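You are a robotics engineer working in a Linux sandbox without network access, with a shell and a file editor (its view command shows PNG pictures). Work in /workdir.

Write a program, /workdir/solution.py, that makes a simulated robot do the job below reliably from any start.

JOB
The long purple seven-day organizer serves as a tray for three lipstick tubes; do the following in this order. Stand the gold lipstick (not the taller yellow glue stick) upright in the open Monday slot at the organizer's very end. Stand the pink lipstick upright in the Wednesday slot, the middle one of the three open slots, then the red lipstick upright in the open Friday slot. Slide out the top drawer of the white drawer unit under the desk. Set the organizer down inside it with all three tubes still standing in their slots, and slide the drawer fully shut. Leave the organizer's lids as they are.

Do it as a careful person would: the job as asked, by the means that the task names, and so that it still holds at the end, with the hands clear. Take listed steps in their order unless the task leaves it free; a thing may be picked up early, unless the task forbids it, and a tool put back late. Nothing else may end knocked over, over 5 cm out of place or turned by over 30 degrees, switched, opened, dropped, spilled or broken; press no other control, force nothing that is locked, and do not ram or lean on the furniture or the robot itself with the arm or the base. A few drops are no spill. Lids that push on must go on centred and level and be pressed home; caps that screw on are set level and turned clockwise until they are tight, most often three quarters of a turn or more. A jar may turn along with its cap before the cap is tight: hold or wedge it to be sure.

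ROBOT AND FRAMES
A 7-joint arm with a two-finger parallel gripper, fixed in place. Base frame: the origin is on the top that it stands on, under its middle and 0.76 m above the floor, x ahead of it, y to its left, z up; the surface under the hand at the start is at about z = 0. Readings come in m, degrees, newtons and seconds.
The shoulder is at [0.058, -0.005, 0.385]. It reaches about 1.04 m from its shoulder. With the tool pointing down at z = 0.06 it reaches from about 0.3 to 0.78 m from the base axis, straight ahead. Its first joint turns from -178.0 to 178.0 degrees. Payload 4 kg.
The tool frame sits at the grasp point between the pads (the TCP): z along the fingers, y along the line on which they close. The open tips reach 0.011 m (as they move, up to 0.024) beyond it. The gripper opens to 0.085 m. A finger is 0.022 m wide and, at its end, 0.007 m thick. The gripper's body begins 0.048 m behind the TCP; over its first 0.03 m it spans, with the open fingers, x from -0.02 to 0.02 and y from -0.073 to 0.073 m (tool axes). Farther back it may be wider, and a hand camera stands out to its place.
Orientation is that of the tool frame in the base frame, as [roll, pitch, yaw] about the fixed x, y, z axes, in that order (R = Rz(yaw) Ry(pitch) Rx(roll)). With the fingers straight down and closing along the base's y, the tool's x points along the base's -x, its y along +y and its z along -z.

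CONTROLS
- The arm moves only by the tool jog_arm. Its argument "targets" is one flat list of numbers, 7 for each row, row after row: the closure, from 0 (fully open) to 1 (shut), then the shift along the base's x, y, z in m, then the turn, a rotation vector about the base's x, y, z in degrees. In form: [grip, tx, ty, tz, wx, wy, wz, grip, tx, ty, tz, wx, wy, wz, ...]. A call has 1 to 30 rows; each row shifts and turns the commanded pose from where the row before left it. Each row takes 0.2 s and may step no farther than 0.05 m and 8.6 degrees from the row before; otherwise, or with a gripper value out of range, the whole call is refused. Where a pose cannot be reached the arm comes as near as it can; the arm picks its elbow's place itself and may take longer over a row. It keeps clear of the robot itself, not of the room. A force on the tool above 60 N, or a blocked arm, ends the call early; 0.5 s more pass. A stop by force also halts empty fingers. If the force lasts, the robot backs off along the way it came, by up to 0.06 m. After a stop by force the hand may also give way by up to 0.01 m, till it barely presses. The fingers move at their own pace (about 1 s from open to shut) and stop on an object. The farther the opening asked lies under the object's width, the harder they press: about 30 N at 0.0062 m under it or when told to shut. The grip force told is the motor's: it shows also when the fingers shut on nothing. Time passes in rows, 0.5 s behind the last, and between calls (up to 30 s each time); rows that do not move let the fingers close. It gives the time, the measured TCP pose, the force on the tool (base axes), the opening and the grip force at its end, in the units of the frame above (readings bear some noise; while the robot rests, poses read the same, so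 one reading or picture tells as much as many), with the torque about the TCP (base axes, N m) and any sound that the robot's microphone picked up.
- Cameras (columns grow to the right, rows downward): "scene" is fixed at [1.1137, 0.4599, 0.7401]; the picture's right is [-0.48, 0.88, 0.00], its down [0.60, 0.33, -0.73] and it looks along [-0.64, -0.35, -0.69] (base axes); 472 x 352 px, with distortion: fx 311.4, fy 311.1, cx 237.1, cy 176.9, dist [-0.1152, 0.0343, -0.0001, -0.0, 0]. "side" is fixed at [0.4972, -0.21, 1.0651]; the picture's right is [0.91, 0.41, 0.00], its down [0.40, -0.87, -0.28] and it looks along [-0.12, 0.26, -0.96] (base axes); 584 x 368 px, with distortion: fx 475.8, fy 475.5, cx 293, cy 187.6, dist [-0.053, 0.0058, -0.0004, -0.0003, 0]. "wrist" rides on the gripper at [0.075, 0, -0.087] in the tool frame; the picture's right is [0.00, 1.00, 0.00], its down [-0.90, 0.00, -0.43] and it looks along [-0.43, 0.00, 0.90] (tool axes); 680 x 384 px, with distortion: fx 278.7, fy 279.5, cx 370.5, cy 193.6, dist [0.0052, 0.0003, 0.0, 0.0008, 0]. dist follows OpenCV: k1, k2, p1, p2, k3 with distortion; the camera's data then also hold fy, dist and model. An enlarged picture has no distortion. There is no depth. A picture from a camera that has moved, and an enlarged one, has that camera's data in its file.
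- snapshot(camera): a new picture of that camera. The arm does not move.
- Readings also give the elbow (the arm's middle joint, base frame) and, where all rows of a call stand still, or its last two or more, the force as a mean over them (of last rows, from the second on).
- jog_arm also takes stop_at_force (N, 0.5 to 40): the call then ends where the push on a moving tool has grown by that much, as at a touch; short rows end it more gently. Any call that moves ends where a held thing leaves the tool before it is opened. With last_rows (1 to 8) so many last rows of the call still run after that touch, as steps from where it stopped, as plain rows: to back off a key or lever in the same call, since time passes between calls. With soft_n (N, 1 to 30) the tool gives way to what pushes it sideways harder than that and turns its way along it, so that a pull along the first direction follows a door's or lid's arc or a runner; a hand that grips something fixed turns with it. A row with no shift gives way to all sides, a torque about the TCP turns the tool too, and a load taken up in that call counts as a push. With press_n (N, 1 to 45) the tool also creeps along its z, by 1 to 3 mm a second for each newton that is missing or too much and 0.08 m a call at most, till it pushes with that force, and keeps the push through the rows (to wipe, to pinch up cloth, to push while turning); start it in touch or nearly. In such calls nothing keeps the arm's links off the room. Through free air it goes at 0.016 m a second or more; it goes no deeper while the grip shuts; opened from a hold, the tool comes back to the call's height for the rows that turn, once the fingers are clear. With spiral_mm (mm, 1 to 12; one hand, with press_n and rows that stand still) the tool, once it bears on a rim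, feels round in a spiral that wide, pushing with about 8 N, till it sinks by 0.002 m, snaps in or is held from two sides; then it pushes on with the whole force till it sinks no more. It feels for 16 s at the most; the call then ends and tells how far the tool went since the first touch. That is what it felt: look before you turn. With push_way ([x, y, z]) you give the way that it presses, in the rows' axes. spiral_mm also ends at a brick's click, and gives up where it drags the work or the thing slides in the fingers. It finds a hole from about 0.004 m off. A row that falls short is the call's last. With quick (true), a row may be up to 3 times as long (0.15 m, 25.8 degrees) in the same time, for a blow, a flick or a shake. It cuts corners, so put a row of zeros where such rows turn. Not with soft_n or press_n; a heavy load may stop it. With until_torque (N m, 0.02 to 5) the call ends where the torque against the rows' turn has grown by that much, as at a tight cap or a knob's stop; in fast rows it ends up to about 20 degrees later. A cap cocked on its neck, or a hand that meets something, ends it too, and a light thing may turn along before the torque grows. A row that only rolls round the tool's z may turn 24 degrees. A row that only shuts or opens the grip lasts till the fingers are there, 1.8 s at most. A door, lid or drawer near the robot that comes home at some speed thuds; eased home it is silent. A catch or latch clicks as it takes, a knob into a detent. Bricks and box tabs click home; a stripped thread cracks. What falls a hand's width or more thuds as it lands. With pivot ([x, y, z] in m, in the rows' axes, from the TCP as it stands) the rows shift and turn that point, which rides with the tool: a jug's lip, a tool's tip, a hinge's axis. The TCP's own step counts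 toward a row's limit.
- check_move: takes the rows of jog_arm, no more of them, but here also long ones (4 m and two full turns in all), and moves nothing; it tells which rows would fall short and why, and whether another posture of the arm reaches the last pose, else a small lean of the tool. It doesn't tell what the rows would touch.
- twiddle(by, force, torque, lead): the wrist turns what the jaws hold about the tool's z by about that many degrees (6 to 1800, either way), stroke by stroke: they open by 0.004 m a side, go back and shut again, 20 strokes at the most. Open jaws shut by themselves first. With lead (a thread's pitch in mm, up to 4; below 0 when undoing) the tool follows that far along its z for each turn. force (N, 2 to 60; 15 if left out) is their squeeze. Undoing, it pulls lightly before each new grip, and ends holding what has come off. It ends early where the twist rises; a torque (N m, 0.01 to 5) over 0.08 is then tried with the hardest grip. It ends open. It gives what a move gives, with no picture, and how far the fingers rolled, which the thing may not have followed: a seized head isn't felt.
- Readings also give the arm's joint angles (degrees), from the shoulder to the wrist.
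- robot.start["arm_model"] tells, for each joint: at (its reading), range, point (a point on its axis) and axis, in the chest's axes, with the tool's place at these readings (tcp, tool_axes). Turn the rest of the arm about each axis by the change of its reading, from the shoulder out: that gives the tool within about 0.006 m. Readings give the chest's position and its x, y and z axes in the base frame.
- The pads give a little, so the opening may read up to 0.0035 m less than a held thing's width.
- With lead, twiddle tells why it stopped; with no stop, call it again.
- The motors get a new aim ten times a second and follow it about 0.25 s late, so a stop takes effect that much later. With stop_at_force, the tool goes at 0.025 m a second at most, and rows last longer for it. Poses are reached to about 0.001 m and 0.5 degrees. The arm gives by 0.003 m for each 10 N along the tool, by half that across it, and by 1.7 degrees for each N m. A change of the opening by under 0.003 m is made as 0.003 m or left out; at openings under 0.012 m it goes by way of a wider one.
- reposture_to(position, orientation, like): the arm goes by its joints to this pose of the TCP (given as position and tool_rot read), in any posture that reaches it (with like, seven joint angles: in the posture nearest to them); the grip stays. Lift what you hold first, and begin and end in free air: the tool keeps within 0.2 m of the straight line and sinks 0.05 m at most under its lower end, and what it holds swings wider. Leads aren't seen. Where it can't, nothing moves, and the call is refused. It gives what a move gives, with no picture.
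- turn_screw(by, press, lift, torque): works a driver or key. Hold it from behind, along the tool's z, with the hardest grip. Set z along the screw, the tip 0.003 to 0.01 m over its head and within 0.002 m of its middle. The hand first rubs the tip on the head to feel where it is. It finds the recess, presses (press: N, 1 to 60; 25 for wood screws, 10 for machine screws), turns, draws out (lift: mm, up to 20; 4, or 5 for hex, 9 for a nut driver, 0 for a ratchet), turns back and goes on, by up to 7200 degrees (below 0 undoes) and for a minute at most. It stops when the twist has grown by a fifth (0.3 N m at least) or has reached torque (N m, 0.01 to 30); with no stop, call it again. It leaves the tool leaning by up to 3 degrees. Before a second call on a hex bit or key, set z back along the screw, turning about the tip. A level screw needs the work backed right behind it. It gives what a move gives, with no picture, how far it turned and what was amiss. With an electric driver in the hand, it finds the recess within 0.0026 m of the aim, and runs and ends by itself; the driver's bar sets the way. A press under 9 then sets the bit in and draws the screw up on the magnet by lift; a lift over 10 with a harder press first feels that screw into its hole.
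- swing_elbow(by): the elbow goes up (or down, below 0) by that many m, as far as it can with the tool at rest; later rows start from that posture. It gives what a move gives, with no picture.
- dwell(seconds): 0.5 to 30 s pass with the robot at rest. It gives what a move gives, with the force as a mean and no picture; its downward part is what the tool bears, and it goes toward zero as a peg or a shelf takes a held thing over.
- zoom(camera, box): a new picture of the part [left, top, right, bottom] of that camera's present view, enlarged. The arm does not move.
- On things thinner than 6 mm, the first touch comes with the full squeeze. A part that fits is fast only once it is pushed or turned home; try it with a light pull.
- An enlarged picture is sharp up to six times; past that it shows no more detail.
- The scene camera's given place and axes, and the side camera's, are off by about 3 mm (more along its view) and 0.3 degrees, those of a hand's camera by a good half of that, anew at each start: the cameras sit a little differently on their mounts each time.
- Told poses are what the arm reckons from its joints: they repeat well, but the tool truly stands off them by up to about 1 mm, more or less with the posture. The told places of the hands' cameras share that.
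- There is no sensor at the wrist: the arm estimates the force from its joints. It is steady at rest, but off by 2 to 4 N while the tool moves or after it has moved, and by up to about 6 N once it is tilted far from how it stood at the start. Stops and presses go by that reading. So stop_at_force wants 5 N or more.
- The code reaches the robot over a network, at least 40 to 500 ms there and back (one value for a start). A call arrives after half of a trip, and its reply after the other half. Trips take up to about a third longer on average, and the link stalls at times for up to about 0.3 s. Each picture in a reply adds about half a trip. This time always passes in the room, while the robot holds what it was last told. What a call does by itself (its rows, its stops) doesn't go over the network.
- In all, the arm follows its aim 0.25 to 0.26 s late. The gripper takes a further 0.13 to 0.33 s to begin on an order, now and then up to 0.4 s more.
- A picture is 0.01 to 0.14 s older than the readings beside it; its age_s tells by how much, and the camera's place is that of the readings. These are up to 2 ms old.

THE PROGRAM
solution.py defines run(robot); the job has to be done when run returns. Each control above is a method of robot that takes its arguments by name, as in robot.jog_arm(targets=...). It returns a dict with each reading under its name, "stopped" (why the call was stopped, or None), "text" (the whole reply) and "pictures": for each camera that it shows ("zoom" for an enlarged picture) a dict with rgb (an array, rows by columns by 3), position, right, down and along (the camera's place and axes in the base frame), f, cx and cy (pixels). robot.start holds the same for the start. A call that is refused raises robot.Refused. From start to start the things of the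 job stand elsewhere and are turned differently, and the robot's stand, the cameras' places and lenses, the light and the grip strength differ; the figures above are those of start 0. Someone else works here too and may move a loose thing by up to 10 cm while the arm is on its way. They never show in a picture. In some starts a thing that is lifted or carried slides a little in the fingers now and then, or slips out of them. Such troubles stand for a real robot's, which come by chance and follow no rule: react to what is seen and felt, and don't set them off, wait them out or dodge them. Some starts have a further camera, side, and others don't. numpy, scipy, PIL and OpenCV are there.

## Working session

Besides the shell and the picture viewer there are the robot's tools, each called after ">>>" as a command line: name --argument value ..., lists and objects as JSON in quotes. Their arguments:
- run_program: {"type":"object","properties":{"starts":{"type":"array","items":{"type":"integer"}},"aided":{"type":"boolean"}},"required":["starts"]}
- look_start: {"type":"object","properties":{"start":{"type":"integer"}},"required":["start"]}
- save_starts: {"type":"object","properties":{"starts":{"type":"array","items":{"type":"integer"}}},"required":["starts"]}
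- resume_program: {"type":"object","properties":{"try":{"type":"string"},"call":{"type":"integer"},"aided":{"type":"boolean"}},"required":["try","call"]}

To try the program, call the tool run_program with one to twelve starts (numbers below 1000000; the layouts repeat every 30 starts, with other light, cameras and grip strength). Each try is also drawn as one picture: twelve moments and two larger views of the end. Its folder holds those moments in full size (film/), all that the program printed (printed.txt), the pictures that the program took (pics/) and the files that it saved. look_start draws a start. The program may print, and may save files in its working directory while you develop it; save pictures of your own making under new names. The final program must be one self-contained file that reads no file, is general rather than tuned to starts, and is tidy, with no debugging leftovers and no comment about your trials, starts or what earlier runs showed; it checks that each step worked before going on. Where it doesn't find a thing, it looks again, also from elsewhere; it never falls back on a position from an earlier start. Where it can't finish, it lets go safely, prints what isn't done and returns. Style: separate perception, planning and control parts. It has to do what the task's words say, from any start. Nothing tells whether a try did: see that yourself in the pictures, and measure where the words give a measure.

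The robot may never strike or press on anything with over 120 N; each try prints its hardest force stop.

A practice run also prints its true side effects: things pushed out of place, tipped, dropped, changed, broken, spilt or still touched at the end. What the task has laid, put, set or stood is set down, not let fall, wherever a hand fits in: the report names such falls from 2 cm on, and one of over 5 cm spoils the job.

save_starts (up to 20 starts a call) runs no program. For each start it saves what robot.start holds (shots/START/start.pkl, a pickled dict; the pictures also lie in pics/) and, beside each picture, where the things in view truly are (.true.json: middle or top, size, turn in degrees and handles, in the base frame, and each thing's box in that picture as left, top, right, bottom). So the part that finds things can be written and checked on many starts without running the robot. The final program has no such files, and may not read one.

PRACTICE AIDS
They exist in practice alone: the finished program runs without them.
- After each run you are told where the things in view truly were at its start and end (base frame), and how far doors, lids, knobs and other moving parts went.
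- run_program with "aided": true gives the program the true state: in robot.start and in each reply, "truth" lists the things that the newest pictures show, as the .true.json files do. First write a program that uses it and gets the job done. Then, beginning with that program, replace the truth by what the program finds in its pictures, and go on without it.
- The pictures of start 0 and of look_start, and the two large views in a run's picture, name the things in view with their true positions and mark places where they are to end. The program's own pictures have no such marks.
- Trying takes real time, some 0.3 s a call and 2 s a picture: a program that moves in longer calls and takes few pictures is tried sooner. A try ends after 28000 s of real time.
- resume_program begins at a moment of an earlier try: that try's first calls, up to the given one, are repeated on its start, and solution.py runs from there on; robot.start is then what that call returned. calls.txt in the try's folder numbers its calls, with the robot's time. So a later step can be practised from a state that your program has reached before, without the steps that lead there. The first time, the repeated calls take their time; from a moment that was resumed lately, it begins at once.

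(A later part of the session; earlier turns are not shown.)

```bash
cd /workdir && cat parts/05_const.py parts/40_world.py parts/45_plan.py
```

```text
# ------------------------------------------------------------------ the robot and the things (metres, degrees)

MAX_OPENING, FINGER_WIDTH = 0.085, 0.022
CAMERA_PLACE = np.array([0.075, 0.0, -0.087])
SHOULDER_OUT, SHOULDER_Z, WRIST_TO_TCP = 0.058, 0.385, 0.31
WRIST_NEAREST, WRIST_FARTHEST = 0.26, 0.725
FLOOR_Z = -0.76

TUBE_LENGTH, TUBE_RADIUS = 0.075, 0.0108
FOOT_LENGTH, FOOT_RADIUS = 0.029, 0.0103

# Organizer frame: origin under its middle, x from Monday to Sunday, y toward the hinges.
TRAY_HALF_LENGTH, TRAY_HALF_WIDTH, TRAY_HEIGHT = 0.108, 0.02, 0.02
PITCH, SLOT_FLOOR = 0.031, 0.004
HINGE_Z, LID_LENGTH, LID_WIDTH, LID_OPEN = 0.021, 0.046, 0.0293, 125.0
SLOTS = {"gold": -3, "pink": -1, "red": 1}
THURSDAY = 0

# Handle frame: origin in the middle of the bar, x along it, y the way the drawer slides out.
HANDLE_SPAN, HANDLE_RADIUS, HANDLE_STANDOFF, HANDLE_BEND = 0.12, 0.005, 0.034, 0.011
FRONT_THICKNESS, RIM_Z, DRAWER_FLOOR_Z, DRAWER_HALF_WIDTH = 0.0255, 0.074, -0.068, 0.235

# Soft bands of log(red / green) and log(blue / green): zero, full, full, zero.
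COLOURS = {
    "purple": ((0.22, 0.32, 0.75, 0.9), (0.12, 0.28, 1.0, 1.2)),
    "pink": ((0.18, 0.26, 0.56, 0.68), (-0.27, -0.15, 0.18, 0.3)),
    "red": ((0.5, 0.68, 9.0, 10.0), (-0.62, -0.46, 0.35, 0.5)),
    "gold": ((0.0, 0.08, 0.48, 0.58), (-1.25, -1.05, -0.64, -0.48)),
    "brass": ((0.05, 0.12, 0.55, 0.7), (-2.5, -2.0, -0.58, -0.38)),
    "wood": ((0.05, 0.1, 0.4, 0.48), (-0.62, -0.52, -0.22, -0.14)),
    "white": ((-0.12, -0.06, 0.15, 0.21), (-0.32, -0.24, 0.08, 0.15)),
}
# ------------------------------------------------------------------ planning: what is known of the work place

def along_edge(edge):
    """The direction along a front edge that leads away from the robot."""
    return edge.R[:, 0] * np.sign(edge.R[:, 0] @ edge.p)


class Drawer:
    """The top drawer, placed by where its handle is when it is shut."""

    def __init__(self, handle):
        self.shut = handle
        self.along, self.out = along_edge(handle), handle.R[:, 1]
        self.floor = handle.p[2] + DRAWER_FLOOR_Z
        self.pulled = 0.0

    def at(self, along, out, up):
        """A point given from the middle of the handle as it stands now."""
        return self.shut.p + along * self.along + (out + self.pulled) * self.out + up * UP

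    def walls(self):
        ends, heights = (-DRAWER_HALF_WIDTH, DRAWER_HALF_WIDTH), (DRAWER_FLOOR_Z, RIM_Z)
        front = box(ends, (-HANDLE_STANDOFF - FRONT_THICKNESS, -HANDLE_STANDOFF), heights)
        sides = [box((end, end * 1.05), (-0.4, -HANDLE_STANDOFF), heights) for end in ends]
        handle = self.shut.shifted(self.pulled * self.out)
        return handle.apply(np.vstack([dotted(wall, 0.015) for wall in [front] + sides]))


class World:
    """Where the things were last seen. `held` is a tube's colour or "tray", `grip` its pose in the tool frame."""

    def __init__(self):
        self.tray = self.edge = self.drawer = None
        self.held = self.grip = None
        self.loose = {}
        self.seated = {}
        self.clutter = np.zeros((0, 3))

    @property
    def stowed(self):
        return self.tray.p[2] < -0.05

    def tubes(self):
        """The pose of each tube that isn't in the hand; seated ones ride with the organizer."""
        return {**self.loose, **{colour: self.tray @ tube for colour, tube in self.seated.items()}}

    def waiting(self):
        """The colours of the tubes that are still to be stood in their slots, in the job's order."""
        return [colour for colour in SLOTS if colour not in self.seated]

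    def forget_tube(self, colour):
        self.loose.pop(colour, None)
        self.seated.pop(colour, None)

    def unseat(self, colour):
        self.loose[colour] = self.tubes()[colour]
        self.seated.pop(colour, None)

    def note_tube(self, colour, tube):
        """Keep a tube's pose, as seated if it stands upright in its slot."""
        self.forget_tube(colour)
        if tube.tilt < 8 and foot_in_slot(self.tray, colour, tube):
            self.seated[colour] = self.tray.inverse() @ tube
        else:
            self.loose[colour] = tube

    def stands_free(self, tube):
        """Whether a tube simply stands on the desk, away from the organizer."""
        beside = np.any(np.abs(self.tray.local(tube.p)[:2]) > [TRAY_HALF_LENGTH, TRAY_HALF_WIDTH])
        return bool(tube.tilt < 1 and abs(tube.p[2]) < 0.002 and beside)

    def strays(self):
        """The colours of the loose tubes that rest on the organizer."""
        return [colour for colour, tube in self.loose.items()
                if self.tray.local(tube_middle(tube))[2] > 0.018 and not self.stands_free(tube)]

    def levels(self):
        return [0.0] + ([self.drawer.floor] if self.drawer and self.drawer.pulled > 0.1 else [])

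    def ground(self, points):
        """The height of what lies under the points: the desk's top, or beyond its edge the lowest level."""
        lowest = self.drawer.floor if self.drawer else FLOOR_Z
        return np.where(self.edge.local(points)[..., 1] < 0, 0.0, lowest) if self.edge else 0.0

    def load(self):
        """Points of what the hand carries, in the tool frame, or None."""
        return self.held and self.grip.apply(TRAY_POINTS if self.held == "tray" else TUBE_POINTS)

    def room(self, without=None):
        """The obstacles for the hand, leaving out what it holds or is about to take."""
        without = without or self.held
        tubes = self.loose if without == "tray" else self.tubes()
        solid = [tube.apply(TUBE_POINTS) for colour, tube in tubes.items() if colour != without]
        if self.tray and without != "tray":
            solid.append(self.tray.apply(TRAY_POINTS))
        if self.drawer:
            solid.append(self.drawer.walls())
        return Room(np.vstack(solid + [np.zeros((0, 3))]), self.clutter, self.ground)


def hand_boxes(opening, load=None):
    """The hand's boxes in the tool frame, and one more around the points of a load."""
    around_load = [] if load is None else [np.column_stack([load.min(0), load.max(0)])]
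    return np.array(finger_boxes(opening) + HAND_BOXES + around_load)


class Room:
    """What the hand keeps clear of: the ground, solid points, and clutter that may or may not be there."""

    def __init__(self, solid, clutter, ground):
        self.solid, self.clutter, self.ground = solid, clutter, ground

    @staticmethod
    def _gaps(tool, boxes, points):
        local = tool.local(points)
        local = local[np.all((local > boxes[..., 0].min(0) - 0.03) & (local < boxes[..., 1].max(0) + 0.03), 1)]
        outside = np.maximum(boxes[:, None, :, 0] - local, local - boxes[:, None, :, 1]).clip(0)
        return np.sqrt((outside ** 2).sum(2).min(0))

    def risk(self, tools, boxes, margin=0.012):
        """0 if the boxes have the margin to spare in all the poses, infinite if they would touch something."""
        corners = np.vstack([box(*ranges) for ranges in boxes])
        behind_tips = corners[:, 2] < -0.045
        least, crowd = margin, 0
        for tool in tools:
            points = tool.apply(corners)
            heights = points[:, 2] - self.ground(points)
            least = min(self._gaps(tool, boxes, self.solid).min(initial=least), heights[behind_tips].min())
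            if least < 0.001 or heights.min() < 0:
                return np.inf
            crowd = max(crowd, np.sum((1 - self._gaps(tool, boxes, self.clutter) / margin).clip(0) ** 2))
        return 6.0 * (1 - least / margin) ** 2 + 1.5 * np.sqrt(crowd)
# ------------------------------------------------------------------ planning: poses and routes

# Where to grip a tube, best first: how far from its foot, and where on the pads (across and along them).
GRIP_PLACES = [(height, across, out) for across, out in ((0, 0.012), (0, 0.018), (0.007, 0.014), (-0.007, 0.014))
               for height in (0.046, 0.056, 0.037, 0.064, 0.028)]
TUBE_OPENINGS, RELEASE_OPENING, TUBE_SQUEEZE = (0.05, 0.04, 0.033, 0.029), 0.034, 0.008
TRAY_OPENING, TRAY_GRIP_WIDTH = 0.066, 0.046


def strain(tool):
    """How awkward a pose is for the arm; infinite out of its range."""
    wrist = tool.apply([0, 0, -WRIST_TO_TCP])
    span = np.hypot(np.hypot(*wrist[:2]) - SHOULDER_OUT, wrist[2] - SHOULDER_Z)
    spare = min(span - WRIST_NEAREST, WRIST_FARTHEST - span)
    if spare < 0 or abs(tool.roll) > 145:
        return np.inf
    return 50 * max(0.0, 0.025 - spare) + (tool.roll / 130) ** 4


def ranked(options):
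    """The plans of (cost, plan) pairs that can be done, cheapest first."""
    return [plan for cost, plan in sorted(options, key=lambda option: option[0]) if np.isfinite(cost)]


def descent(tool):
    return [tool.shifted(height * UP) for height in (0.0, 0.015, 0.035, 0.06)]


def between(here, goal, share):
    """A pose on the straight way; the hand turns the way round that keeps the last joint in range."""
    spin = goal.roll - here.roll + wrap(bearing(goal.p) - bearing(here.p))
    part = here.toward(Pose(goal.p, turn(UP, -spin) @ goal.R), share)
    return Pose(part.p, turn(UP, share * spin) @ part.R)


def route(room, here, goal, boxes):
    """Waypoints up, across and down, crossing as low as leaves room to spare."""
    options = []
    for z in max(here.p[2], goal.p[2]) + np.arange(0.0, 0.45, 0.02):
        first, second = (Pose([*pose.p[:2], z], pose.R) for pose in (here, goal))
        distance, angle = first.gap(second)
        shares = np.linspace(0, 1, 3 + int(distance / 0.02 + angle / 10))
        risk = room.risk([between(first, second, share) for share in shares], boxes, margin=0.025)
        corners = [corner for corner, end in ((first, here), (second, goal)) if z > end.p[2] + 0.003]
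        options.append((risk + 25 * z, corners + [goal]))
        if risk == 0 or z > 0.3:
            break
    return min(reversed(options), key=lambda option: option[0])[1]


def home_poses(near):
    """Poses high in the air, clear of the stand's post, each with mid-range joint angles that reach it."""
    nearest = float(np.clip(bearing(near), -40.0, 60.0))
    return [(Pose(0.5 * heading(way) + 0.35 * UP, tool_axes(way)), [way, 23.0, 0.0, 86.0, 0.0, 71.0, 0.0])
            for way in (nearest, nearest / 2, 20.0)]


def camera_at(eye, yaw, lean=0.0):
    """The tool pose that puts the hand's camera at a point."""
    axes = tool_axes(yaw, lean)
    return Pose(eye - axes @ CAMERA_PLACE, axes)


def lookouts(focus):
    """Tool poses high over the desk, far enough apart to tell depth."""
    way, radius = bearing(focus), np.clip(np.hypot(*focus[:2]), 0.55, 0.7)
    return [camera_at((radius + ahead) * heading(way) + aside * heading(way + 90) + 0.45 * UP, way, 20.0)
            for ahead, aside in ((-0.04, 0.1), (-0.06, -0.1), (-0.24, 0.0))]


def close_views(room, here, point, yaws, leans):
    """Tool poses that show a point from near by, best first. With a lean of 15 the camera is right over it."""
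    options = []
    for yaw, lean, height in itertools.product(yaws, leans, (0.24, 0.28, 0.34)):
        eye = point + (0.065 - 0.005 * lean) * heading(yaw) + height * UP
        tool, sight = camera_at(eye, yaw, lean), np.linspace(point, eye, 20)[4:]
        behind_desk = np.mean(sight[:, 2] < room.ground(sight))
        effort = lean / 15 + 25 * height + abs(tool.roll - here.roll) / 120 + strain(tool)
        options.append((effort + 20 * behind_desk + room.risk([tool], hand_boxes(MAX_OPENING)), tool))
    return ranked(options)


def off_ground(room, tool):
    """The tool pose, raised as far as the finger tips need to clear the ground when they hold a tube."""
    tips = tool.apply(box((-FINGER_WIDTH / 2, FINGER_WIDTH / 2), (-0.025, 0.025), [tip_reach(2 * TUBE_RADIUS)]))
    return tool.shifted(max(0.0, room.ground(tool.p) + 0.002 - tips[:, 2].min()) * UP)


def tube_grip(room, tube, angle, swing, place=GRIP_PLACES[0]):
    """The tool pose that grips a tube from its cap's end, turned about its axis and swung away from it."""
    axis, (height, across, out) = tube.R[:, 2], place
    y = turn(axis, angle) @ tube.R[:, 1]
    z = turn(y, swing) @ -axis
    axes = np.column_stack([np.cross(y, z), y, z])
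    return off_ground(room, Pose(tube.apply([0, 0, height]) - axes @ [across, 0, out], axes))


def tube_grips(world, colour):
    """(tool pose, opening) pairs for a tube, best first. Those that can go on to its slot are preferred."""
    room, tube, slot = world.room(colour), world.tubes()[colour], slot_floor(world.tray, SLOTS[colour])
    swings = (0, 15, -15, 30, -30, 45, -45, 60, -60, 75, -75, 90, -90)
    options = []
    for choice, place in enumerate(GRIP_PLACES):
        if min([cost for cost, _ in options], default=np.inf) < 3 + choice:
            break
        for angle, swing in itertools.product(range(0, 360, 15), swings):
            tool = tube_grip(room, tube, angle, swing, place)
            skew = abs(tool.R[2, 1])
            if skew > 0.4 or tool.tilt < (130 if tube.tilt > 50 else 145):
                continue
            at_slot = Pose(slot + 0.1 * UP, tool_axes(bearing(slot), abs(swing)))
            cost = strain(tool) + min(strain(at_slot), 8.0) + abs(swing) / 15 + (swing / 45) ** 4
            cost += 30 * max(0.0, skew - 0.15) + (3 + 0.5 * choice) * (choice > 0)
            cost += room.risk([tool], hand_boxes(2 * TUBE_RADIUS), margin=0.003)
            for rank, opening in enumerate(TUBE_OPENINGS if np.isfinite(cost) else ()):
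                risk = room.risk(descent(tool), hand_boxes(opening))
                options.append((cost + 0.4 * rank + risk, (tool, opening)))
                if risk == 0:
                    break
    return ranked(options)


def next_tube(world):
    """The tube to move next. One that has fallen on the organizer goes first, or a seated one that hems it in."""
    strays, tubes = world.strays(), world.tubes()
    if not strays:
        return world.waiting()[0]
    neighbours = sorted(world.seated, key=lambda colour: tubes[colour].gap(tubes[strays[0]])[0])
    return next((colour for colour in strays + neighbours if tube_grips(world, colour)), strays[0])


def slant_cost(room, tube):
    """How hard it is to take a lying tube at half a right angle, from where it can be stood up."""
    tube = Pose(tube.p, axes_along(tube.R[:, 2]))
    tools = [tube_grip(room, tube, angle, swing) for angle in (0, 180) for swing in (45, -45)]
    costs = [strain(tool.shifted(0.06 * UP)) + strain(tool) + room.risk([tool], hand_boxes(TUBE_OPENINGS[1]), 0.025)
             for tool in tools if tool.tilt > 90]
    return min(costs + [20.0])


def is_firm_grip(grip):
    """Whether a tube sits deep and straight enough in the fingers to be stood between the open lids."""
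    return grip.tilt > 143 and grip.apply([0, 0, TUBE_LENGTH])[2] < -0.005


def standing(tool, grip, foot):
    """The tool pose that holds the tube upright with its foot at a point; `grip` is the tube in the tool frame."""
    tube = tool @ grip
    return Pose(foot, tube.R if tube.tilt < 7 else turn_onto(tube.R[:, 2], UP) @ tube.R) @ grip.inverse()


def set_downs(room, tool, point, dislike):
    """(cost, tool pose) for each turn of a releasing pose about the upright through a point."""
    tools = [Pose(point, turn(UP, angle)) @ tool.shifted(-point) for angle in range(0, 360, 15)]
    return [(strain(tool) + dislike(tool) + room.risk(descent(tool), hand_boxes(RELEASE_OPENING)), tool)
            for tool in tools if np.isfinite(strain(tool))]


def slot_poses(room, tool, grip, tray, day):
    """Ways to stand the held tube in a slot. The camera sees the organizer best from a long side."""
    foot = slot_floor(tray, day)
    return ranked(set_downs(room, standing(tool, grip, foot), foot, lambda pose: 2 * abs(pose.R[:, 0] @ tray.R[:, 0])))


def free_spots(room, edge, near):
    """A few places on the desk's top with much free space around them."""
    steps = np.arange(-0.3, 0.301, 0.03)
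    spots = near * [1, 1, 0] + box(steps, steps, [0.0])
    spots = spots[(edge.local(spots)[:, 1] < -0.08) & (abs(np.linalg.norm(spots, axis=1) - 0.53) < 0.15)]
    space = cKDTree(np.vstack([room.solid, room.clutter])).query(spots + 0.02 * UP)[0]
    costs = np.linalg.norm(spots - near * [1, 1, 0], axis=1) - 6 * np.minimum(space, 0.09)
    return spots[np.argsort(np.where(space > 0.03, costs, np.inf))[:6]]


def aside_poses(room, edge, tool, grip):
    """Ways to put the held tube on the desk for a better grip: standing, or else lying within easy reach."""
    tube, stand, lay = tool @ grip, [], []
    for spot in free_spots(room, edge, tool.p):
        stand += set_downs(room, standing(tool, grip, spot), spot, lambda pose: 0.0)
        if tube.tilt > 50:
            level = Pose(spot + TUBE_RADIUS * UP, turn_onto(tube.R[:, 2], tube.R[:, 2] * [1, 1, 0]) @ tube.R)
            flat = level.nudged([0, 0, -TUBE_LENGTH / 2, 0, 0, 0]) @ grip.inverse()
            lay += set_downs(room, off_ground(room, flat), spot, lambda pose: slant_cost(room, pose @ grip))
    return ranked(stand)[:10] + ranked(lay)[:10]


def tray_grips(room, tray):
    """Tool poses that straddle the organizer at its middle, between two tubes and two open lids."""
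    tools = [Pose(tray.apply([0, -0.002, 0.024]), tool_axes(tray.yaw + flip)) for flip in (0, 180)]
    return ranked((strain(tool) + abs(tool.roll) / 90 + room.risk(descent(tool), hand_boxes(TRAY_OPENING)), tool)
                  for tool in tools)


def lid_sweep(tray):
    """Waypoints on which one open finger's tip sweeps the Thursday lid down onto its catch."""
    axes = tool_axes(min((tray.yaw, tray.yaw + 180), key=lambda yaw: abs(wrap(yaw - bearing(tray.p)))))
    return [Pose(tray.apply([0, y + TRAY_OPENING / 2, z + tip_reach(TRAY_OPENING)]), axes)
            for y, z in ((-0.005, 0.1), (-0.005, 0.064), (-0.009, 0.05), (-0.009, 0.02))]


def pushing_way(point):
    """The way to aim for a push straight down, since the arm yields outward as well as up."""
    return -UP - 0.6 * (SHOULDER_Z - point[2]) / (np.hypot(*point[:2]) - SHOULDER_OUT) * heading(bearing(point))


def front_views(edge, near):
    """Tool poses that look back at what is under the desk's edge."""
    foot = edge.apply([edge.local(near)[0], 0.2, 0.24])
    tools = [camera_at(foot + step * along_edge(edge), bearing(edge.R[:, 1])) for step in (0.0, -0.1, 0.1, -0.25)]
    return [tool for tool in tools if np.isfinite(strain(tool))]


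def drawer_view(room, opening, drawer, out):
    """The tool pose that looks down `out` in front of the handle, from higher up where things are in the way."""
    eyes = [drawer.at(-0.12, out + 0.4 * rise, 0.28 + rise) for rise in np.arange(0.0, 0.13, 0.02)]
    tools = [camera_at(eye, bearing(drawer.along), 30.0) for eye in eyes]
    return min(tools, key=lambda tool: room.risk([tool], hand_boxes(opening), margin=0.025))


def handle_grip(drawer):
    """The way in to the handle, ending at the grip; the hand slants along the desk to stay in reach."""
    z = -np.cos(np.radians(44)) * drawer.out - np.sin(np.radians(44)) * UP
    y = np.cross(z, drawer.along)
    axes = turn(y, 54) @ np.column_stack([drawer.along, y, z])
    grip = Pose(drawer.at(-0.025, 0, 0) - 0.008 * axes[:, 2], axes)
    near = grip.shifted(-0.06 * z - 0.02 * drawer.along)
    return near.shifted(0.13 * UP + 0.05 * drawer.out - 0.04 * drawer.along), near, grip


def rim_grip(drawer):
    """The way in to the upper rim of the drawer's front, ending at the grip."""
    point = drawer.at(-0.13, -HANDLE_STANDOFF - FRONT_THICKNESS / 2, RIM_Z - 0.002)
    grip = Pose(point, tool_axes(bearing(drawer.along), 20.0))
    return grip.shifted(0.12 * UP + 0.03 * drawer.out), grip.shifted(0.04 * UP), grip


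def drawer_spots(drawer):
    """Poses for the organizer on the open drawer's floor, best first."""
    return [Pose(drawer.at(along, out, DRAWER_FLOOR_Z), turn(UP, bearing(drawer.along)))
            for along in (-0.1, -0.05, 0.0, 0.05) for out in (-0.175, -0.155)]
```

```bash
cd /workdir && cat parts/70_arm.py parts/10_geometry.py; cat dev/seedfall.py dev/wrap.py
```

```text
# ------------------------------------------------------------------ control: the arm and the cameras

class Trouble(Exception):
    """A step did not work out."""


def rows_through(poses):
    """Shifts and turns from each pose to the next."""
    return np.array([np.r_[b.p - a.p, np.degrees(rotvec(b.R @ a.R.T))] for a, b in zip(poses, poses[1:])])


class Arm:
    """Moves the tool along eased straight lines and keeps the latest reading."""

    def __init__(self, robot):
        self.robot = robot
        self.reading = robot.start
        self.closure = 1.0 - min(self.width / MAX_OPENING, 1.0)
        self.gripped = None
        self.aim = self.pose

    @property
    def pose(self):
        axes = Rotation.from_euler("xyz", self.reading["tool_rot"], degrees=True).as_matrix()
        return Pose(self.reading["position"], axes)

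    @property
    def width(self):
        return self.reading["gripper_width"]

    @property
    def push(self):
        return np.array(self.reading["ft_force"])

    @property
    def holding(self):
        return bool(self.gripped and abs(self.width - self.gripped) < 0.004 and self.reading["finger_force"] > 6)

    def _targets(self, rows):
        return [float(value) for row in rows for value in (self.closure, *row)]

    def _jog(self, rows, **options):
        """Run the rows; returns why they stopped early, or None."""
        for part in np.array_split(rows, int(np.ceil(len(rows) / 30))):
            self.reading = self.robot.jog_arm(targets=self._targets(part), **options)
            if self.reading["stopped"]:
                break
        return self.reading["stopped"]

    def reaches(self, *goals):
        legs = zip((self.aim,) + goals, goals)
        poses = [self.aim] + [between(a, b, share) for a, b in legs for share in (0.25, 0.5, 0.75, 1.0)]
        return "fall short" not in self.robot.check_move(targets=self._targets(rows_through(poses)))["text"]

    def move(self, goal, speed=0.2, loaded=False, **options):
        """Head straight for the goal (m/s); returns why the move stopped early, or None.

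        A loaded arm lags behind its aim, so the aim is kept for the next move.
        """
        steps = rows_through([between(self.aim, goal, share) for share in np.linspace(0, 1, 5)])
        seconds = 4 * max(np.linalg.norm(steps[:, :3], axis=1).max() / speed,
                          np.linalg.norm(steps[:, 3:], axis=1).max() / min(38.0, 300 * speed))
        count = int(np.ceil(seconds / 0.2)) + (2 if seconds > 0.2 else 1)
        paces = np.minimum(np.minimum(np.arange(count) + 1, count - np.arange(count)), 3) / 3
        if paces.sum() < seconds / 0.2:
            paces = np.insert(paces, count // 2, 1.0)
        shares = np.r_[0, np.cumsum(paces)] / paces.sum()
        stopped = self._jog(rows_through([between(self.aim, goal, share) for share in shares]), **options)
        self.aim = goal if loaded and not stopped else self.pose
        return stopped

    def go(self, goal, speed=0.2, **options):
        """Move to the goal and make sure that the tool is there, still with what it held."""
        distance, angle = self.aim.gap(goal)
        stopped = (distance > 0.0007 or angle > 0.5) and self.move(goal, speed, **options)
        self.check_hold()
        distance, angle = self.pose.gap(goal)
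        if stopped or distance > 0.006 or angle > 3:
            raise Trouble(f"the hand did not get to {goal.p.round(3)}: {stopped or 'it fell short'}")

    def touch_down(self, depth):
        """Lower what is held until it rests on something; returns whether it does."""
        stopped = self.move(self.aim.shifted(-depth * UP), 0.012, stop_at_force=6)
        self.check_hold()
        return bool(stopped)

    def check_hold(self):
        if self.gripped and not self.holding:
            raise Trouble("the fingers have lost what they held")

    def reposture(self, goal, joints):
        """Go to a pose by the joints, into the posture nearest to the given one; returns whether there is a way."""
        orientation = Rotation.from_matrix(goal.R).as_euler("xyz", degrees=True).tolist()
        try:
            self.reading = self.robot.reposture_to(position=goal.p.tolist(), orientation=orientation, like=joints)
        except self.robot.Refused:
            return False
        self.aim = self.pose
        return True

    def open(self, width):
        self.gripped = None
        closure = float(np.clip(1.0 - width / MAX_OPENING, 0.0, 1.0))
        if abs(closure - self.closure) > 0.01:
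            self.closure = closure
            self._jog(np.zeros((2, 6)))

    def grip(self, width, squeeze=0.012):
        """Close on a thing of that width and make sure that it is between the fingers."""
        self.open(width - squeeze)
        self.gripped = width
        if not self.holding:
            raise Trouble(f"the fingers closed to {self.width:.3f} m instead of {width:.3f} m")

    def wait(self, seconds):
        self.reading = self.robot.dwell(seconds=seconds)


class Eye:
    """Takes pictures, and corrects the place of the hand's camera once that has been measured."""

    def __init__(self, robot, arm):
        self.robot, self.arm = robot, arm
        self.offset = np.zeros(3)
        self.calibrated = False

    def _from_hand(self, reply):
        (picture,), tool = reply["pictures"].values(), self.arm.pose
        return View(dict(picture, position=picture["position"] - tool.R @ self.offset), (tool, self.arm.width))

    def look(self):
        return self._from_hand(self.robot.snapshot(camera="wrist"))

    def zoom(self, view, point, size):
        """An enlarged picture of `size` metres around a point of the present view."""
        half = min(size / view.pixel_size(point) / 2, view.height / 2 - 1)
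        u, v = np.clip(view.project(point), half, [view.width - half - 1, view.height - half - 1])
        corners = [int(pixel) for pixel in (u - half, v - half, u + half, v + half)]
        return self._from_hand(self.robot.zoom(camera="wrist", box=corners))

    def fixed_views(self):
        for camera in sorted(self.robot.start["pictures"].keys() - {"wrist"}):
            yield View(self.robot.snapshot(camera=camera)["pictures"][camera])
# ------------------------------------------------------------------ geometry

UP = np.array([0.0, 0.0, 1.0])


def unit(v):
    v = np.asarray(v, float)
    return v / np.linalg.norm(v)


def heading(angle):
    """Level unit vector at `angle` (degrees) from the base's x."""
    a = np.radians(angle)
    return np.array([np.cos(a), np.sin(a), 0.0])


def bearing(v):
    return float(np.degrees(np.arctan2(v[1], v[0])))


def wrap(angle):
    return (angle + 180.0) % 360.0 - 180.0


def turn(axis, degrees):
    return Rotation.from_rotvec(unit(axis) * np.radians(degrees)).as_matrix()


def turn_onto(a, b):
    """The smallest turn that takes the direction a to b."""
    return Rotation.align_vectors([b], [a])[0].as_matrix()


def rotvec(matrix):
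    return Rotation.from_matrix(matrix).as_rotvec()


def angle_between(a, b):
    return float(np.degrees(np.arccos(np.clip(unit(a) @ unit(b), -1.0, 1.0))))


def axes_along(z):
    """Right-handed axes with the given z and a level y."""
    z = unit(z)
    y = unit(np.cross(UP, z)) if abs(z[2]) < 0.99999 else np.array([0.0, 1.0, 0.0])
    return np.column_stack([np.cross(y, z), y, z])


def tool_axes(yaw, lean=0.0):
    """Fingers down with the camera toward `yaw`; `lean` swings the tips toward the camera's side."""
    x = heading(yaw)
    axes = np.column_stack([x, np.cross(-UP, x), -UP])
    return turn(axes[:, 1], lean) @ axes


class Pose:
    """A rigid placement: position p and axes R (as columns)."""

    def __init__(self, p, R=None):
        self.p = np.array(p, float)
        self.R = np.eye(3) if R is None else np.array(R, float)

    def __matmul__(self, other):
        return Pose(self.apply(other.p), self.R @ other.R)

    def apply(self, points):
        return np.asarray(points, float) @ self.R.T + self.p

    def local(self, points):
        return (np.asarray(points, float) - self.p) @ self.R

    def inverse(self):
        return Pose(-self.p @ self.R, self.R.T)

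    def shifted(self, shift):
        return Pose(self.p + shift, self.R)

    def nudged(self, change):
        """Shifted and turned in its own axes by (x, y, z, and a rotation vector in degrees)."""
        return self @ Pose(change[:3], Rotation.from_rotvec(np.radians(change[3:])).as_matrix())

    def toward(self, other, share):
        step = Rotation.from_rotvec(share * rotvec(other.R @ self.R.T)).as_matrix()
        return Pose(self.p + share * (other.p - self.p), step @ self.R)

    def gap(self, other):
        """Distance (m) and angle (degrees) to another pose."""
        return (float(np.linalg.norm(other.p - self.p)),
                float(np.degrees(np.linalg.norm(rotvec(other.R @ self.R.T)))))

    @property
    def yaw(self):
        return bearing(self.R[:, 0])

    @property
    def roll(self):
        """For a tool pose: the yaw as the arm's last joint feels it."""
        return wrap(self.yaw - bearing(self.p))

    @property
    def tilt(self):
        return angle_between(self.R[:, 2], UP)


def level_pose(x, y, z, yaw):
    return Pose([x, y, z], turn(UP, yaw))
_oi=Job.__init__
def _init(self,r):
    _oi(self,r); w=self.world
    a=heading(SEED_YAW); o=heading(SEED_YAW+90)
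    w.drawer=Drawer(Pose(SEED_X*a+0.1442*o-0.138*UP,turn(UP,SEED_YAW))); w.drawer.pulled=0.3
    w.edge=Pose(0.6*a+0.153*o,turn(UP,SEED_YAW))
    w.tray=level_pose(*SEED_TRAY); self.carried_from=w.tray
    w.seated={c:Pose([d*PITCH,0,SLOT_FLOOR]) for c,d in SLOTS.items()}
    self.eye.calibrated=True; self.eye.offset=np.array(SEED_OFF)*1e-3
    r.start['pictures']={'wrist':None,'scene':None,'side':None}
    _st=self.step
    def first():
        self.step=_st
        raise Trouble('seeded loss')
    self.step=first
Job.__init__=_init
_run=run
def run(robot):
    import pickle,traceback,time,inspect,builtins
    shots=[]; L=open('log.txt','w'); st={'arm':None}
    def lg(*a): builtins.print(*a,file=L); L.flush()
    def pr(*a): lg('##',*a); builtins.print(*a)
    globals()['print']=pr
    def who(): return '<'.join([f.function for f in inspect.stack(0) if f.function in Job.__dict__ and f.function not in('step','travel','look_from')][:2])
    def fmt(x):
        if isinstance(x,Pose): return f"({(x.p*1e3).round(1).tolist()} y{x.yaw:.1f} t{x.tilt:.1f})"
        if isinstance(x,np.ndarray): return str(x.round(4).tolist()) if x.size<5 else f'n={len(x)}'
        if isinstance(x,float): return f'{x:.4f}'
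        return str(x)
    def tr(r):
        T=r.get('truth')
        if not T: return ''
        return ' TRUE '+' '.join(f"{t['name'][:4]}{t['centre']}y{t['yaw']}t{t['tilt']}" for t in T if t['name'] in('lipstick','pill organizer'))+''.join(f" {t['name'][-12:]}={t['now']}" for t in T if 'thursday' in t['name'] or 'top drawer' in t['name'])
    oi=Job.__init__
    def init(self,r): oi(self,r); st['job']=self
    Job.__init__=init
    oj=Arm._jog
    def jog(self,rows,**o):
        near=''
        try:
            w=st['job'].world
            if w.tray is not None and w.held!='tray':
                P=np.vstack([w.tray.apply(TRAY_POINTS)]+[t.apply(TUBE_POINTS) for t in w.tubes().values()]); q=self.aim; g=1; c=0
                for x in rows:
                    q=Pose(q.p+x[:3],Rotation.from_rotvec(np.radians(x[3:])).as_matrix()@q.R); B=hand_boxes(self.width)
                    g=min(g,Room._gaps(q,B,P).min(initial=1)); c=max(c,int((Room._gaps(q,B,w.clutter)<0.003).sum()))
                if g<0.012: near=f' NEAR{g*1e3:.0f}'
                if c>2: near+=f' CLUT{c}'
        except Exception as e: near=' ERR'+str(e)
        st['arm']=self; s=oj(self,rows,**o); r=self.reading
        known=('time','position','tool_rot','ft_force','wrist_torque','gripper_width','finger_force','joint angles','elbow','chest','joints allow','mean force','stops so far')
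        lg(f"{r['time']:.0f}",who()+near.replace(' ','_'),len(rows),np.round(r['position'],4).tolist(),np.round(r['tool_rot']).astype(int).tolist(),'F',np.round(r['ft_force']).astype(int).tolist(),'w',r['gripper_width'],round(r['finger_force']),np.round(r['joint angles']).astype(int).tolist(),[l[:70] for l in r['text'].split('\n') if not l.startswith(known)] or '')
        return s
    Arm._jog=jog
    orp=Arm.reposture
    def rp(self,g,j):
        ok=orp(self,g,j); r=self.reading; lg(f"{r['time']:.0f}",'REPOSTURE',ok,np.round(r['position'],3).tolist(),np.round(r['joint angles']).astype(int).tolist(),r['stopped']); return ok
    Arm.reposture=rp
    ofh=Eye._from_hand
    def fh(self,reply):
        v=ofh(self,reply); (p,)=reply['pictures'].values(); a=self.arm
        q={k:x for k,x in p.items() if k!='rgb'}; q['png']=cv2.imencode('.png',np.asarray(p['rgb']))[1]
        shots.append(dict(tag=who(),pic=q,truth=reply.get('truth',[]),p=a.pose.p,R=a.pose.R,width=a.width,off=self.offset.copy()))
        lg('  PIC',len(shots)-1,tr(reply)); return v
    Eye._from_hand=fh
    def spy(n):
        f=globals()[n]
        def g(*a,**k):
            t=time.time(); x=f(*a,**k); lg('   ',n,[b for b in a if isinstance(b,str)] or '',fmt(x),f'{time.time()-t:.1f}s'); return x
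        globals()[n]=g
    for n in 'find_tray find_tube follow_tube held_tray held_tube tube_in_slot tube_clings cap_first lid_angle find_desk_edge find_top_handle drawer_travel bareness find_clutter camera_offset'.split(): spy(n)
    orr=Arm.reaches
    def reaches(self,*g):
        x=orr(self,*g)
        if not x: lg('    unreachable',fmt(g[-1]))
        return x
    Arm.reaches=reaches
    try: _run(robot)
    except KeyError as e: pr(traceback.format_exc() if 'stop here' not in str(e) else 'STOPPED')
    except Exception: pr(traceback.format_exc())
    finally: pickle.dump(shots,open('shots.pkl','wb'))
```

```bash
cd /workdir && cat parts/30_find.py
```

```text
# ------------------------------------------------------------------ perception: the organizer

def blobs(mask, least):
    """Pixels (column, row) of the mask's connected parts with at least so many pixels, largest first."""
    count, labels, stats, _ = cv2.connectedComponentsWithStats(mask.astype(np.uint8))
    order = sorted(range(1, count), key=lambda k: -stats[k, cv2.CC_STAT_AREA])
    return [np.argwhere(labels == k)[:, ::-1] for k in order if stats[k, cv2.CC_STAT_AREA] >= least]


def before_tray(view):
    """The pixels where a finger or a tube may hide the organizer."""
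    tubes = sum(view.colour(name) for name in SLOTS) > 0.5
    return view.fingers | grown(grown(tubes, -2), 3)


def tray_overlap(view, tray, hidden):
    """Overlap, from 0 to 1, of the organizer's silhouette with the purple pixels on and around it."""
    model = view.silhouette(placed(TRAY, tray))
    around = view.silhouette([tray.apply(box((-0.19, 0.19), (-0.06, 0.08), (0, 0.03)))]) | model
    purple = view.colour("purple") > 0.1
    return (model & purple & ~hidden).sum() / max(((model | purple) & around & ~hidden).sum(), 200)


def find_tray(view, levels, expected=None):
    """The organizer standing on one of the levels, or None."""
    hidden = before_tray(view)
    guesses = [expected] if expected else []
    purple = grown(view.colour("purple") > 0.5, -1) & ~view.fingers
    for pixels, level in itertools.product(blobs(grown(purple, 5), 300)[:2], levels):
        pixels = pixels[purple[pixels[:, 1], pixels[:, 0]]]
        points = view.on_level(pixels, level + TRAY_HEIGHT)
        middle = points.mean(0)
        axis = bearing(np.linalg.eigh(np.cov(points[:, :2].T))[1][:, 1])
        for flip in (0, 180):
            poses = [level_pose(middle[0], middle[1], level, axis + flip + skew).nudged([x, y, 0, 0, 0, 0])
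                     for skew in (-12, 0, 12) for x in np.arange(-0.06, 0.061, 0.015) for y in (-0.016, -0.004)]
            guesses.append(max(poses, key=lambda pose: tray_overlap(view, pose, hidden)))
    poses = [fit([view], TRAY, guess, "purple", (0.01, 0.01, 0.003, 0, 0, 6), reach=0.012) for guess in guesses]
    scores = [tray_overlap(view, pose, hidden) + 0.04 * (guess is expected) for pose, guess in zip(poses, guesses)]
    if max(scores, default=0.0) < 0.62:
        return None
    best = fit([view], TRAY, poses[int(np.argmax(scores))], "purple", (0.005, 0.005, 0.005, 0, 0, 3), reach=0.003)
    return best if agreement(view, TRAY, best, "purple")[0] > 0.45 else None


def held_tray(view, expected):
    """The organizer between the fingers, which may have sagged or tipped since it was at `expected`."""
    hidden = before_tray(view)
    changes = itertools.product(np.arange(0.0, 0.021, 0.004), range(-24, 25, 4))
    guesses = [expected.nudged([0, 0, -sag, 0, tip, 0]) for sag, tip in changes]
    guess = max(guesses, key=lambda pose: tray_overlap(view, pose, hidden))
    return fit([view], TRAY, guess, "purple", (0.003, 0.002, 0.004, 0, 3, 0), reach=0.003)


def camera_offset(tools, trays):
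    """How far the hand's camera sits off its told place, from where the organizer on the desk seemed to be."""
    model = np.vstack([np.hstack([np.eye(3)[:, :2], tool.R]) for tool in tools])
    return np.linalg.lstsq(model, np.concatenate([tray.p for tray in trays]), rcond=None)[0][2:]


def lid_angle(view, tray, day, tubes):
    """How far the shut lid of a day has come open, judged by its edges."""
    angles = np.arange(0.0, 70.0, 2.5)
    hidden = view.fingers | view.silhouette([piece for tube in tubes for piece in placed(TUBE, tube)], 2)
    scores = [edge_support(view, [lid_piece(day, angle)], tray, hidden) + 0.05 * (angle == 0) for angle in angles]
    return float(angles[np.argmax(scores)])


def lip_rise(view, tray, day):
    """How much higher the lip of a lid stands than the lips of the shut lids on either side of it."""
    lip = np.array([day * PITCH, TRAY_HALF_WIDTH - LID_LENGTH, HINGE_Z])
    steps, places = np.arange(-0.004, 0.004, 0.0002), []
    for middle in (-2 * PITCH - 0.006, 0.0, 2 * PITCH + 0.006):
        lines = lip + box(middle + np.linspace(-0.006, 0.006, 13), steps, [0.0]).reshape(13, -1, 3)
        rgb = view.rgb_at(view.project(tray.apply(lines))).mean(0)
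        slope = np.diff(rgb[:, 2] - rgb[:, 1])
        places.append(np.average(steps[1:], weights=(slope - slope.max() / 2).clip(0) + 1e-9))
    eye = tray.local(view.pose.p) - lip
    return float(((places[0] + places[2]) / 2 - places[1]) * eye[2] / eye[1])


# ------------------------------------------------------------------ perception: the tubes

# The ways in which a tube may rest: the freedom that it has then, and how unlikely that way is.
STANDING, LYING = ((0.005, 0.005, 0, 0, 0, 0), 0.0), ((0, 0.008, 0.008, 10, 0, 0), 0.0)
SLUMPED, LEANING = ((0.004, 0.004, 0.003, 8, 8, 0), 0.05), ((0.006, 0.006, 0.006, 12, 12, 0), 0.1)


def tube_pose(middle, axis):
    return Pose(middle - axis * TUBE_LENGTH / 2, axes_along(axis))


def tube_middle(tube):
    return tube.apply([0, 0, TUBE_LENGTH / 2])


def tube_votes(view, colour, middles, axes):
    """For many guesses at once: how much more of the colour is inside their outline than around it."""
    rays = middles - view.pose.p
    rays /= np.linalg.norm(rays, axis=1, keepdims=True)
    side = np.cross(axes, rays) + 1e-9
    side /= np.linalg.norm(side, axis=1, keepdims=True)
    past_end = np.cross(rays, side) * (np.abs(np.sum(axes * rays, 1, keepdims=True)) + 0.6) * TUBE_RADIUS
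    stations = [middles + share * TUBE_LENGTH * axes for share in np.linspace(-0.45, 0.45, 6)]
    inner = [p + k * TUBE_RADIUS * side for p in stations for k in (-0.55, 0, 0.55)]
    outer = [p + k * TUBE_RADIUS * side for p in stations for k in (-1.6, 1.6)]
    outer += [middles + k * (TUBE_LENGTH / 2 * axes + past_end) for k in (-1, 1, -1, 1)]
    match = np.where(view.fingers, 0.3, view.colour(colour))
    inside, outside = (sample(match, view.project(np.array(points)), 0.3).mean(0) for points in (inner, outer))
    return inside - outside


def best_tube_guesses(views, colour, middles, axes, count):
    """The few best of many tube poses, given as arrays of middles and axes that broadcast together."""
    middles, axes = (array.reshape(-1, 3) for array in np.broadcast_arrays(middles, axes))
    scores, guesses = np.mean([tube_votes(view, colour, middles, axes) for view in views], 0), []
    while len(guesses) < count and scores.max(initial=0.0) > 0.3:
        k = int(np.argmax(scores))
        guesses.append(tube_pose(middles[k], axes[k]))
        scores[np.linalg.norm(middles - middles[k], axis=1) < 0.02] = 0
    return guesses


def colour_seeds(view, colour):
    seeds = np.argwhere(grown(view.colour(colour) > 0.5, -1) & ~view.fingers)[:, ::-1]
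    return seeds[::len(seeds) // 1500 + 1]


def resting_guesses(view, colour, levels, tray):
    """Likely poses of a tube that stands, lies or is upright in a slot, each with its way to rest."""
    seeds, guesses = colour_seeds(view, colour), []
    flat = [[heading(angle)] for angle in range(0, 180, 15)]
    for level in levels:
        stand = best_tube_guesses([view], colour, view.on_level(seeds, level + TUBE_LENGTH / 2), UP, 3)
        lie = best_tube_guesses([view], colour, view.on_level(seeds, level + TUBE_RADIUS), flat, 2)
        guesses += [(guess, STANDING) for guess in stand] + [(guess, LYING) for guess in lie]
    if tray:
        middles = np.array([slot_floor(tray, day) + TUBE_LENGTH / 2 * UP for day in SLOTS.values()])
        guesses += [(guess, STANDING) for guess in best_tube_guesses([view], colour, middles, UP, 1)]
    return guesses


def leaning_guesses(views, colour, levels, tray):
    """Likely poses of a tube that rests on other things at any slant. It takes two views to tell them."""
    heights = [level + height for level in levels for height in np.arange(0.012, 0.045, 0.006)]
    middles = np.vstack([view.on_level(colour_seeds(view, colour), z) for view in views for z in heights])
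    middles = middles[sum(sample(view.colour(colour), view.project(middles)) for view in views) > len(views) - 0.5]
    middles = np.unique(np.round(middles / 0.006), axis=0) * 0.006
    axes = np.array([[turn(heading(way), tilt) @ UP] for tilt in (22, 44, 66, 88) for way in range(0, 360, 20)])
    middles = middles[::len(middles) // 600 + 1]
    guesses = [(guess, LEANING) for guess in best_tube_guesses(views, colour, middles, axes, 2)]
    if tray:
        axes = np.array([[turn(heading(way), tilt) @ UP] for tilt in range(20, 60, 6) for way in range(0, 360, 10)])
        mouths = tray.apply([[day * PITCH, 0, TRAY_HEIGHT] for day in SLOTS.values()])
        guesses += [(guess, SLUMPED) for guess in best_tube_guesses(views, colour, mouths + 0.023 * axes, axes, 1)]
    return guesses


def tube_score(views, tube, colour):
    """How well colour and edges bear a tube out, in the views that show enough of it."""
    scores = []
    for view in views:
        share, match = agreement(view, TUBE, tube, colour, covered=view.colour("purple") > 0.5)
        if share > 0.45:
            scores.append(0.6 * match + 0.4 * edge_support(view, TUBE, tube, view.fingers))
    return sum(scores) / max(len(scores), min(len(views), 1.25))


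def tube_in_slot(view, tray, colour):
    """The tube if it stands upright in its slot, else None. Its sides may mirror the organizer's colour."""
    guess = Pose(slot_floor(tray, SLOTS[colour]), tray.R)
    for reach in (0.008, 0.003):
        guess = fit([view], TUBE, guess, colour, (0.003, 0.005, 0, 0, 0, 0), reach)
    share, purple = agreement(view, TUBE, guess, "purple")
    whole, top = (edge_support(view, shape, guess, view.fingers) for shape in (TUBE, TUBE_TOP))
    upright = share > 0.6 and purple < 0.05 and whole > 0.72 and top > 0.77
    return guess if upright and foot_in_slot(tray, colour, guess) else None


def find_tube(views, colour, levels, tray):
    """The tube of that colour as two or more views show it, or None. Plain ways to rest are preferred to a slant."""
    resting = [guess for view in views for guess in resting_guesses(view, colour, levels, tray)]
    resting.sort(key=lambda guess: -tube_score(views, guess[0], colour))
    guesses = leaning_guesses(views, colour, levels, tray)
    for way in (STANDING, LYING):
        guesses += [guess for guess in resting if guess[1] == way][:6]
    poses = [fit(views, TUBE, guess, colour, freedom, reach=0.006) for guess, (freedom, _) in guesses]
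    scores = [tube_score(views, pose, colour) - odds for pose, (_, (_, odds)) in zip(poses, guesses)]
    return poses[int(np.argmax(scores))] if max(scores, default=0.0) > 0.6 else None


def follow_tube(view, colour, expected):
    """The tube near where it is expected, at the same height and slant, or None."""
    middle = tube_middle(expected)
    middles = view.on_level(colour_seeds(view, colour), middle[2])
    middles = middles[np.linalg.norm(middles - middle, axis=1) < 0.13]
    guesses = [expected] + best_tube_guesses([view], colour, middles, expected.R[:, 2], 2)
    freedom = (0.005, 0.005, 0, 0, 0, 0) if expected.tilt < 50 else (0, 0.005, 0.005, 0, 0, 0)
    poses = [fit([view], TUBE, guess, colour, freedom, reach=0.006) for guess in guesses]
    scores = [tube_score([view], pose, colour) - 0.15 * np.tanh(pose.gap(expected)[0] / 0.05) for pose in poses]
    return expected.shifted((poses[np.argmax(scores)].p - expected.p) * [1, 1, 0]) if max(scores) > 0.55 else None


def cap_first(view, tube, colour):
    """A lying tube's pose with its axis toward the cap, which is the thicker end."""
    middle, axis = tube_middle(tube), tube.R[:, 2]
    side = unit(np.cross(axis, middle - view.pose.p))
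    widths = []
    for way in (1, -1):
        spine = middle + np.outer(way * np.linspace(0.012, 0.033, 20), axis)
        width = 0.0
        for edge in (side, -side):
            pixels = view.project(spine + TUBE_RADIUS * edge)
            outward = pixels - view.project(spine)
            radius = np.linalg.norm(outward, axis=1)
            reach = float(np.round(0.15 * radius.mean() + 1))
            offsets, _ = find_edges(view, colour, pixels, outward / radius[:, None], reach, view.fingers)
            width += np.median(offsets / radius)
        widths.append(width)
    return tube_pose(middle, axis if widths[0] > widths[1] else -axis)


def slide_scores(view, colour, tube, side, slides):
    """How well a held tube's rims, sides and colour show, for each slide along its axis."""
    axis = tube.R[:, 2]
    front = np.cross(side, axis)
    front *= np.sign(front @ (view.pose.p - tube.p))
    arc = np.array([turn(axis, angle) @ front for angle in range(-45, 46, 15)])
    flanks = np.array([way * FOOT_RADIUS * side + height * axis for way in (-1, 1) for height in (0.004, 0.01, 0.016)])

    def seen(offsets):
        return view.project(tube.p + slides[:, None, None] * axis + offsets)

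    def edge(pixels, across=(0, 1.8)):
        before, behind = (np.log(view.rgb_at(pixels + way * np.array(across)) + 20) for way in (-1, 1))
        return np.tanh(np.linalg.norm(before - behind, axis=-1) / 0.4).mean(1)

    def match(pixels):
        return sample(view.colour(colour), pixels).mean(1)

    foot = seen(FOOT_RADIUS * arc)
    near, far = (seen(TUBE_LENGTH * axis + way * TUBE_RADIUS * arc) for way in (1, -1))
    edges = edge(foot) + 0.7 * edge(near) + edge(far) + edge(seen(flanks), (2.2, 0))
    body = np.mean([match(seen(height * axis + FOOT_RADIUS * arc)) for height in (0.004, 0.02, 0.045, 0.068)], 0)
    return (edges + body - 0.7 * (match(foot - [0, 4]) + match(far + [0, 4]))) / 4.7


def held_tube(view, tool, colour, expected):
    """The tube between the fingers, which may have slid or swung since it was at `expected`.

    Where the view doesn't tell, as when it shows the tube end-on or from its foot, that pose is kept.
    """
    pads, side = tool.apply([0, 0, 0.008]), tool.R[:, 1]
    if not -0.89 < unit(pads - view.pose.p) @ expected.R[:, 2] < 0.2:
        return expected
    slides, swings = np.arange(-0.04, 0.0201, 0.001), np.arange(-45, 45.1, 1.5)
    tubes = [Pose(pads, turn(side, swing)) @ expected.shifted(-pads) for swing in swings]
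    scores = np.array([slide_scores(view, colour, tube, side, slides) for tube in tubes])
    scores -= 0.03 * np.tanh(abs(slides) / 0.005) + 0.12 * np.tanh(abs(swings[:, None]) / 15)
    swing, slide = np.unravel_index(np.argmax(scores), scores.shape)
    return tubes[swing].shifted(slides[slide] * tubes[swing].R[:, 2]) if scores.max() > 0.35 else expected


def tube_clings(view, tool, opening, colour, grip, rest):
    """Whether a tube that was let go at about `rest` has come along on one of the open pads."""
    hanging = [(tool @ grip).shifted(way * (opening / 2 - TUBE_RADIUS) * tool.R[:, 1]) for way in (-1, 1)]
    rest = follow_tube(view, colour, rest) or rest
    return max(tube_score([view], tube, colour) for tube in hanging) > max(tube_score([view], rest, colour), 0.5)


# ------------------------------------------------------------------ perception: desk, drawer and clutter

def likeness(a, b):
    """Local normalised correlation of two maps; zero where either is unknown (nan)."""
    known = np.isfinite(a + b)
    a, b = (ndimage.gaussian_filter(np.nan_to_num(m), 0.8) for m in (a, b))

    def mean(values):
        return ndimage.uniform_filter(values, 11)

    a, b = a - mean(a), b - mean(b)
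    score = mean(a * b) / np.sqrt((mean(a * a) + 1e-4) * (mean(b * b) + 1e-4))
    return np.where(grown(known, -8), score, 0.0)


def find_desk_edge(views, around):
    """The desk's front edge, beyond which the views agree on the floor's level: a pose with y outward, or None."""
    steps = np.arange(-0.45, 0.45, 0.004)
    grid = np.stack(np.meshgrid(around[0] + steps, around[1] + steps, 0.0), -1)[:, :, 0]
    shades = [np.where(view.fingers, np.nan, np.log(view.rgb.mean(2) + 10)) for view in views]

    def seen(k, points):
        return sample(shades[k], views[k].project(points), outside=np.nan)

    votes = np.zeros(grid.shape[:2])
    for a, b in itertools.permutations(range(len(views)), 2):
        eye = views[a].pose.p
        floor = eye + (grid - eye) * (1 - FLOOR_Z / eye[2])
        votes += (likeness(seen(a, grid), seen(b, floor)) > 0.6) * 1.0 - (likeness(seen(a, grid), seen(b, grid)) > 0.6)
    points, votes = grid[votes != 0], votes[votes != 0]
    best = (300.0, None)
    for angle in range(0, 360, 2) if len(votes) else ():
        out = heading(angle)
        order = np.argsort(-points @ out)
        gain = np.cumsum(votes[order] - 0.05)
        offset = points[order[np.argmax(gain)]] @ out
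        if gain.max() > best[0] and offset > 0:
            best = (gain.max(), Pose(around * [1, 1, 0] + (offset - around @ out) * out, turn(UP, angle - 90)))
    return best[1]


def find_top_handle(view, edge):
    """The highest drawer handle under the desk's edge, or None."""
    brass = (view.colour("brass") > 0.5) & ~view.fingers
    found = []
    for pixels in blobs(grown(brass, 1), 120):
        guesses = [Pose(view.on_level(pixels.mean(0), z) + 0.007 * edge.R[:, 1], edge.R)
                   for z in np.arange(-0.24, -0.07, 0.012)]
        guesses = [guess for guess in guesses if abs(edge.local(guess.p)[1]) < 0.1 and len(pixels) < 4000]
        if guesses:
            guess = max(guesses, key=lambda pose: agreement(view, HANDLE, pose, "brass")[1])
            for reach in (0.015, 0.005):
                guess = fit([view], HANDLE, guess, "brass", (0.02, 0.02, 0.02, 0, 0, 5), reach)
            share, score = agreement(view, HANDLE, guess, "brass")
            if share > 0.7 and score > 0.55 and guess.p[2] > -0.22:
                found.append(guess)
    return max(found, key=lambda pose: pose.p[2], default=None)


def drawer_travel(view, shut):
    """How far the drawer stands out, judged by its handle, or None."""
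    guesses = [shut.nudged([0, out, 0, 0, 0, 0]) for out in np.arange(0.0, 0.45, 0.004)]
    handle = max(guesses, key=lambda pose: agreement(view, HANDLE, pose, "brass")[1])
    handle = fit([view], HANDLE, handle, "brass", (0.004, 0.006, 0, 0, 0, 0), reach=0.005)
    share, score = agreement(view, HANDLE, handle, "brass")
    return float(shut.local(handle.p)[1]) if share > 0.6 and score > 0.3 else None


def bareness(view, spot):
    """The share of bare white floor under and around the organizer's place."""
    points = spot.apply(dotted(box((-0.12, 0.12), (-0.045, 0.045), (0, 0))))
    pixels = view.project(points)
    shown = sample(view.fingers, pixels, outside=1.0) < 0.01
    return float(sample(view.colour("white"), pixels[shown]).sum() / max(shown.sum(), 0.5 * len(points)))


def find_clutter(views, around, known, edge):
    """Points of other things on the desk: several views show them, none with bare wood or a known piece behind."""
    steps = np.arange(-0.45, 0.45, 0.01)
    grid = np.stack(np.meshgrid(around[0] + steps, around[1] + steps, np.arange(0.008, 0.24, 0.01)), -1)
    shown, cleared = np.zeros(grid.shape[:3]), edge.local(grid)[..., 1] > -0.02
    for view in views:
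        pixels = view.project(grid)
        clear = grown((view.colour("wood") > 0.5) | view.silhouette(known, 3), -1) & ~view.fingers
        shown += sample(~view.fingers, pixels)
        cleared |= sample(clear, pixels) > 0.5
    filled = (shown > 1.5) & ~cleared
    filled[..., 0] = grown(grown(filled[..., 0], -1), 1)
    for layer in range(1, filled.shape[2]):
        filled[..., layer] &= grown(filled[..., layer - 1], 1)
    return grid[filled]
```

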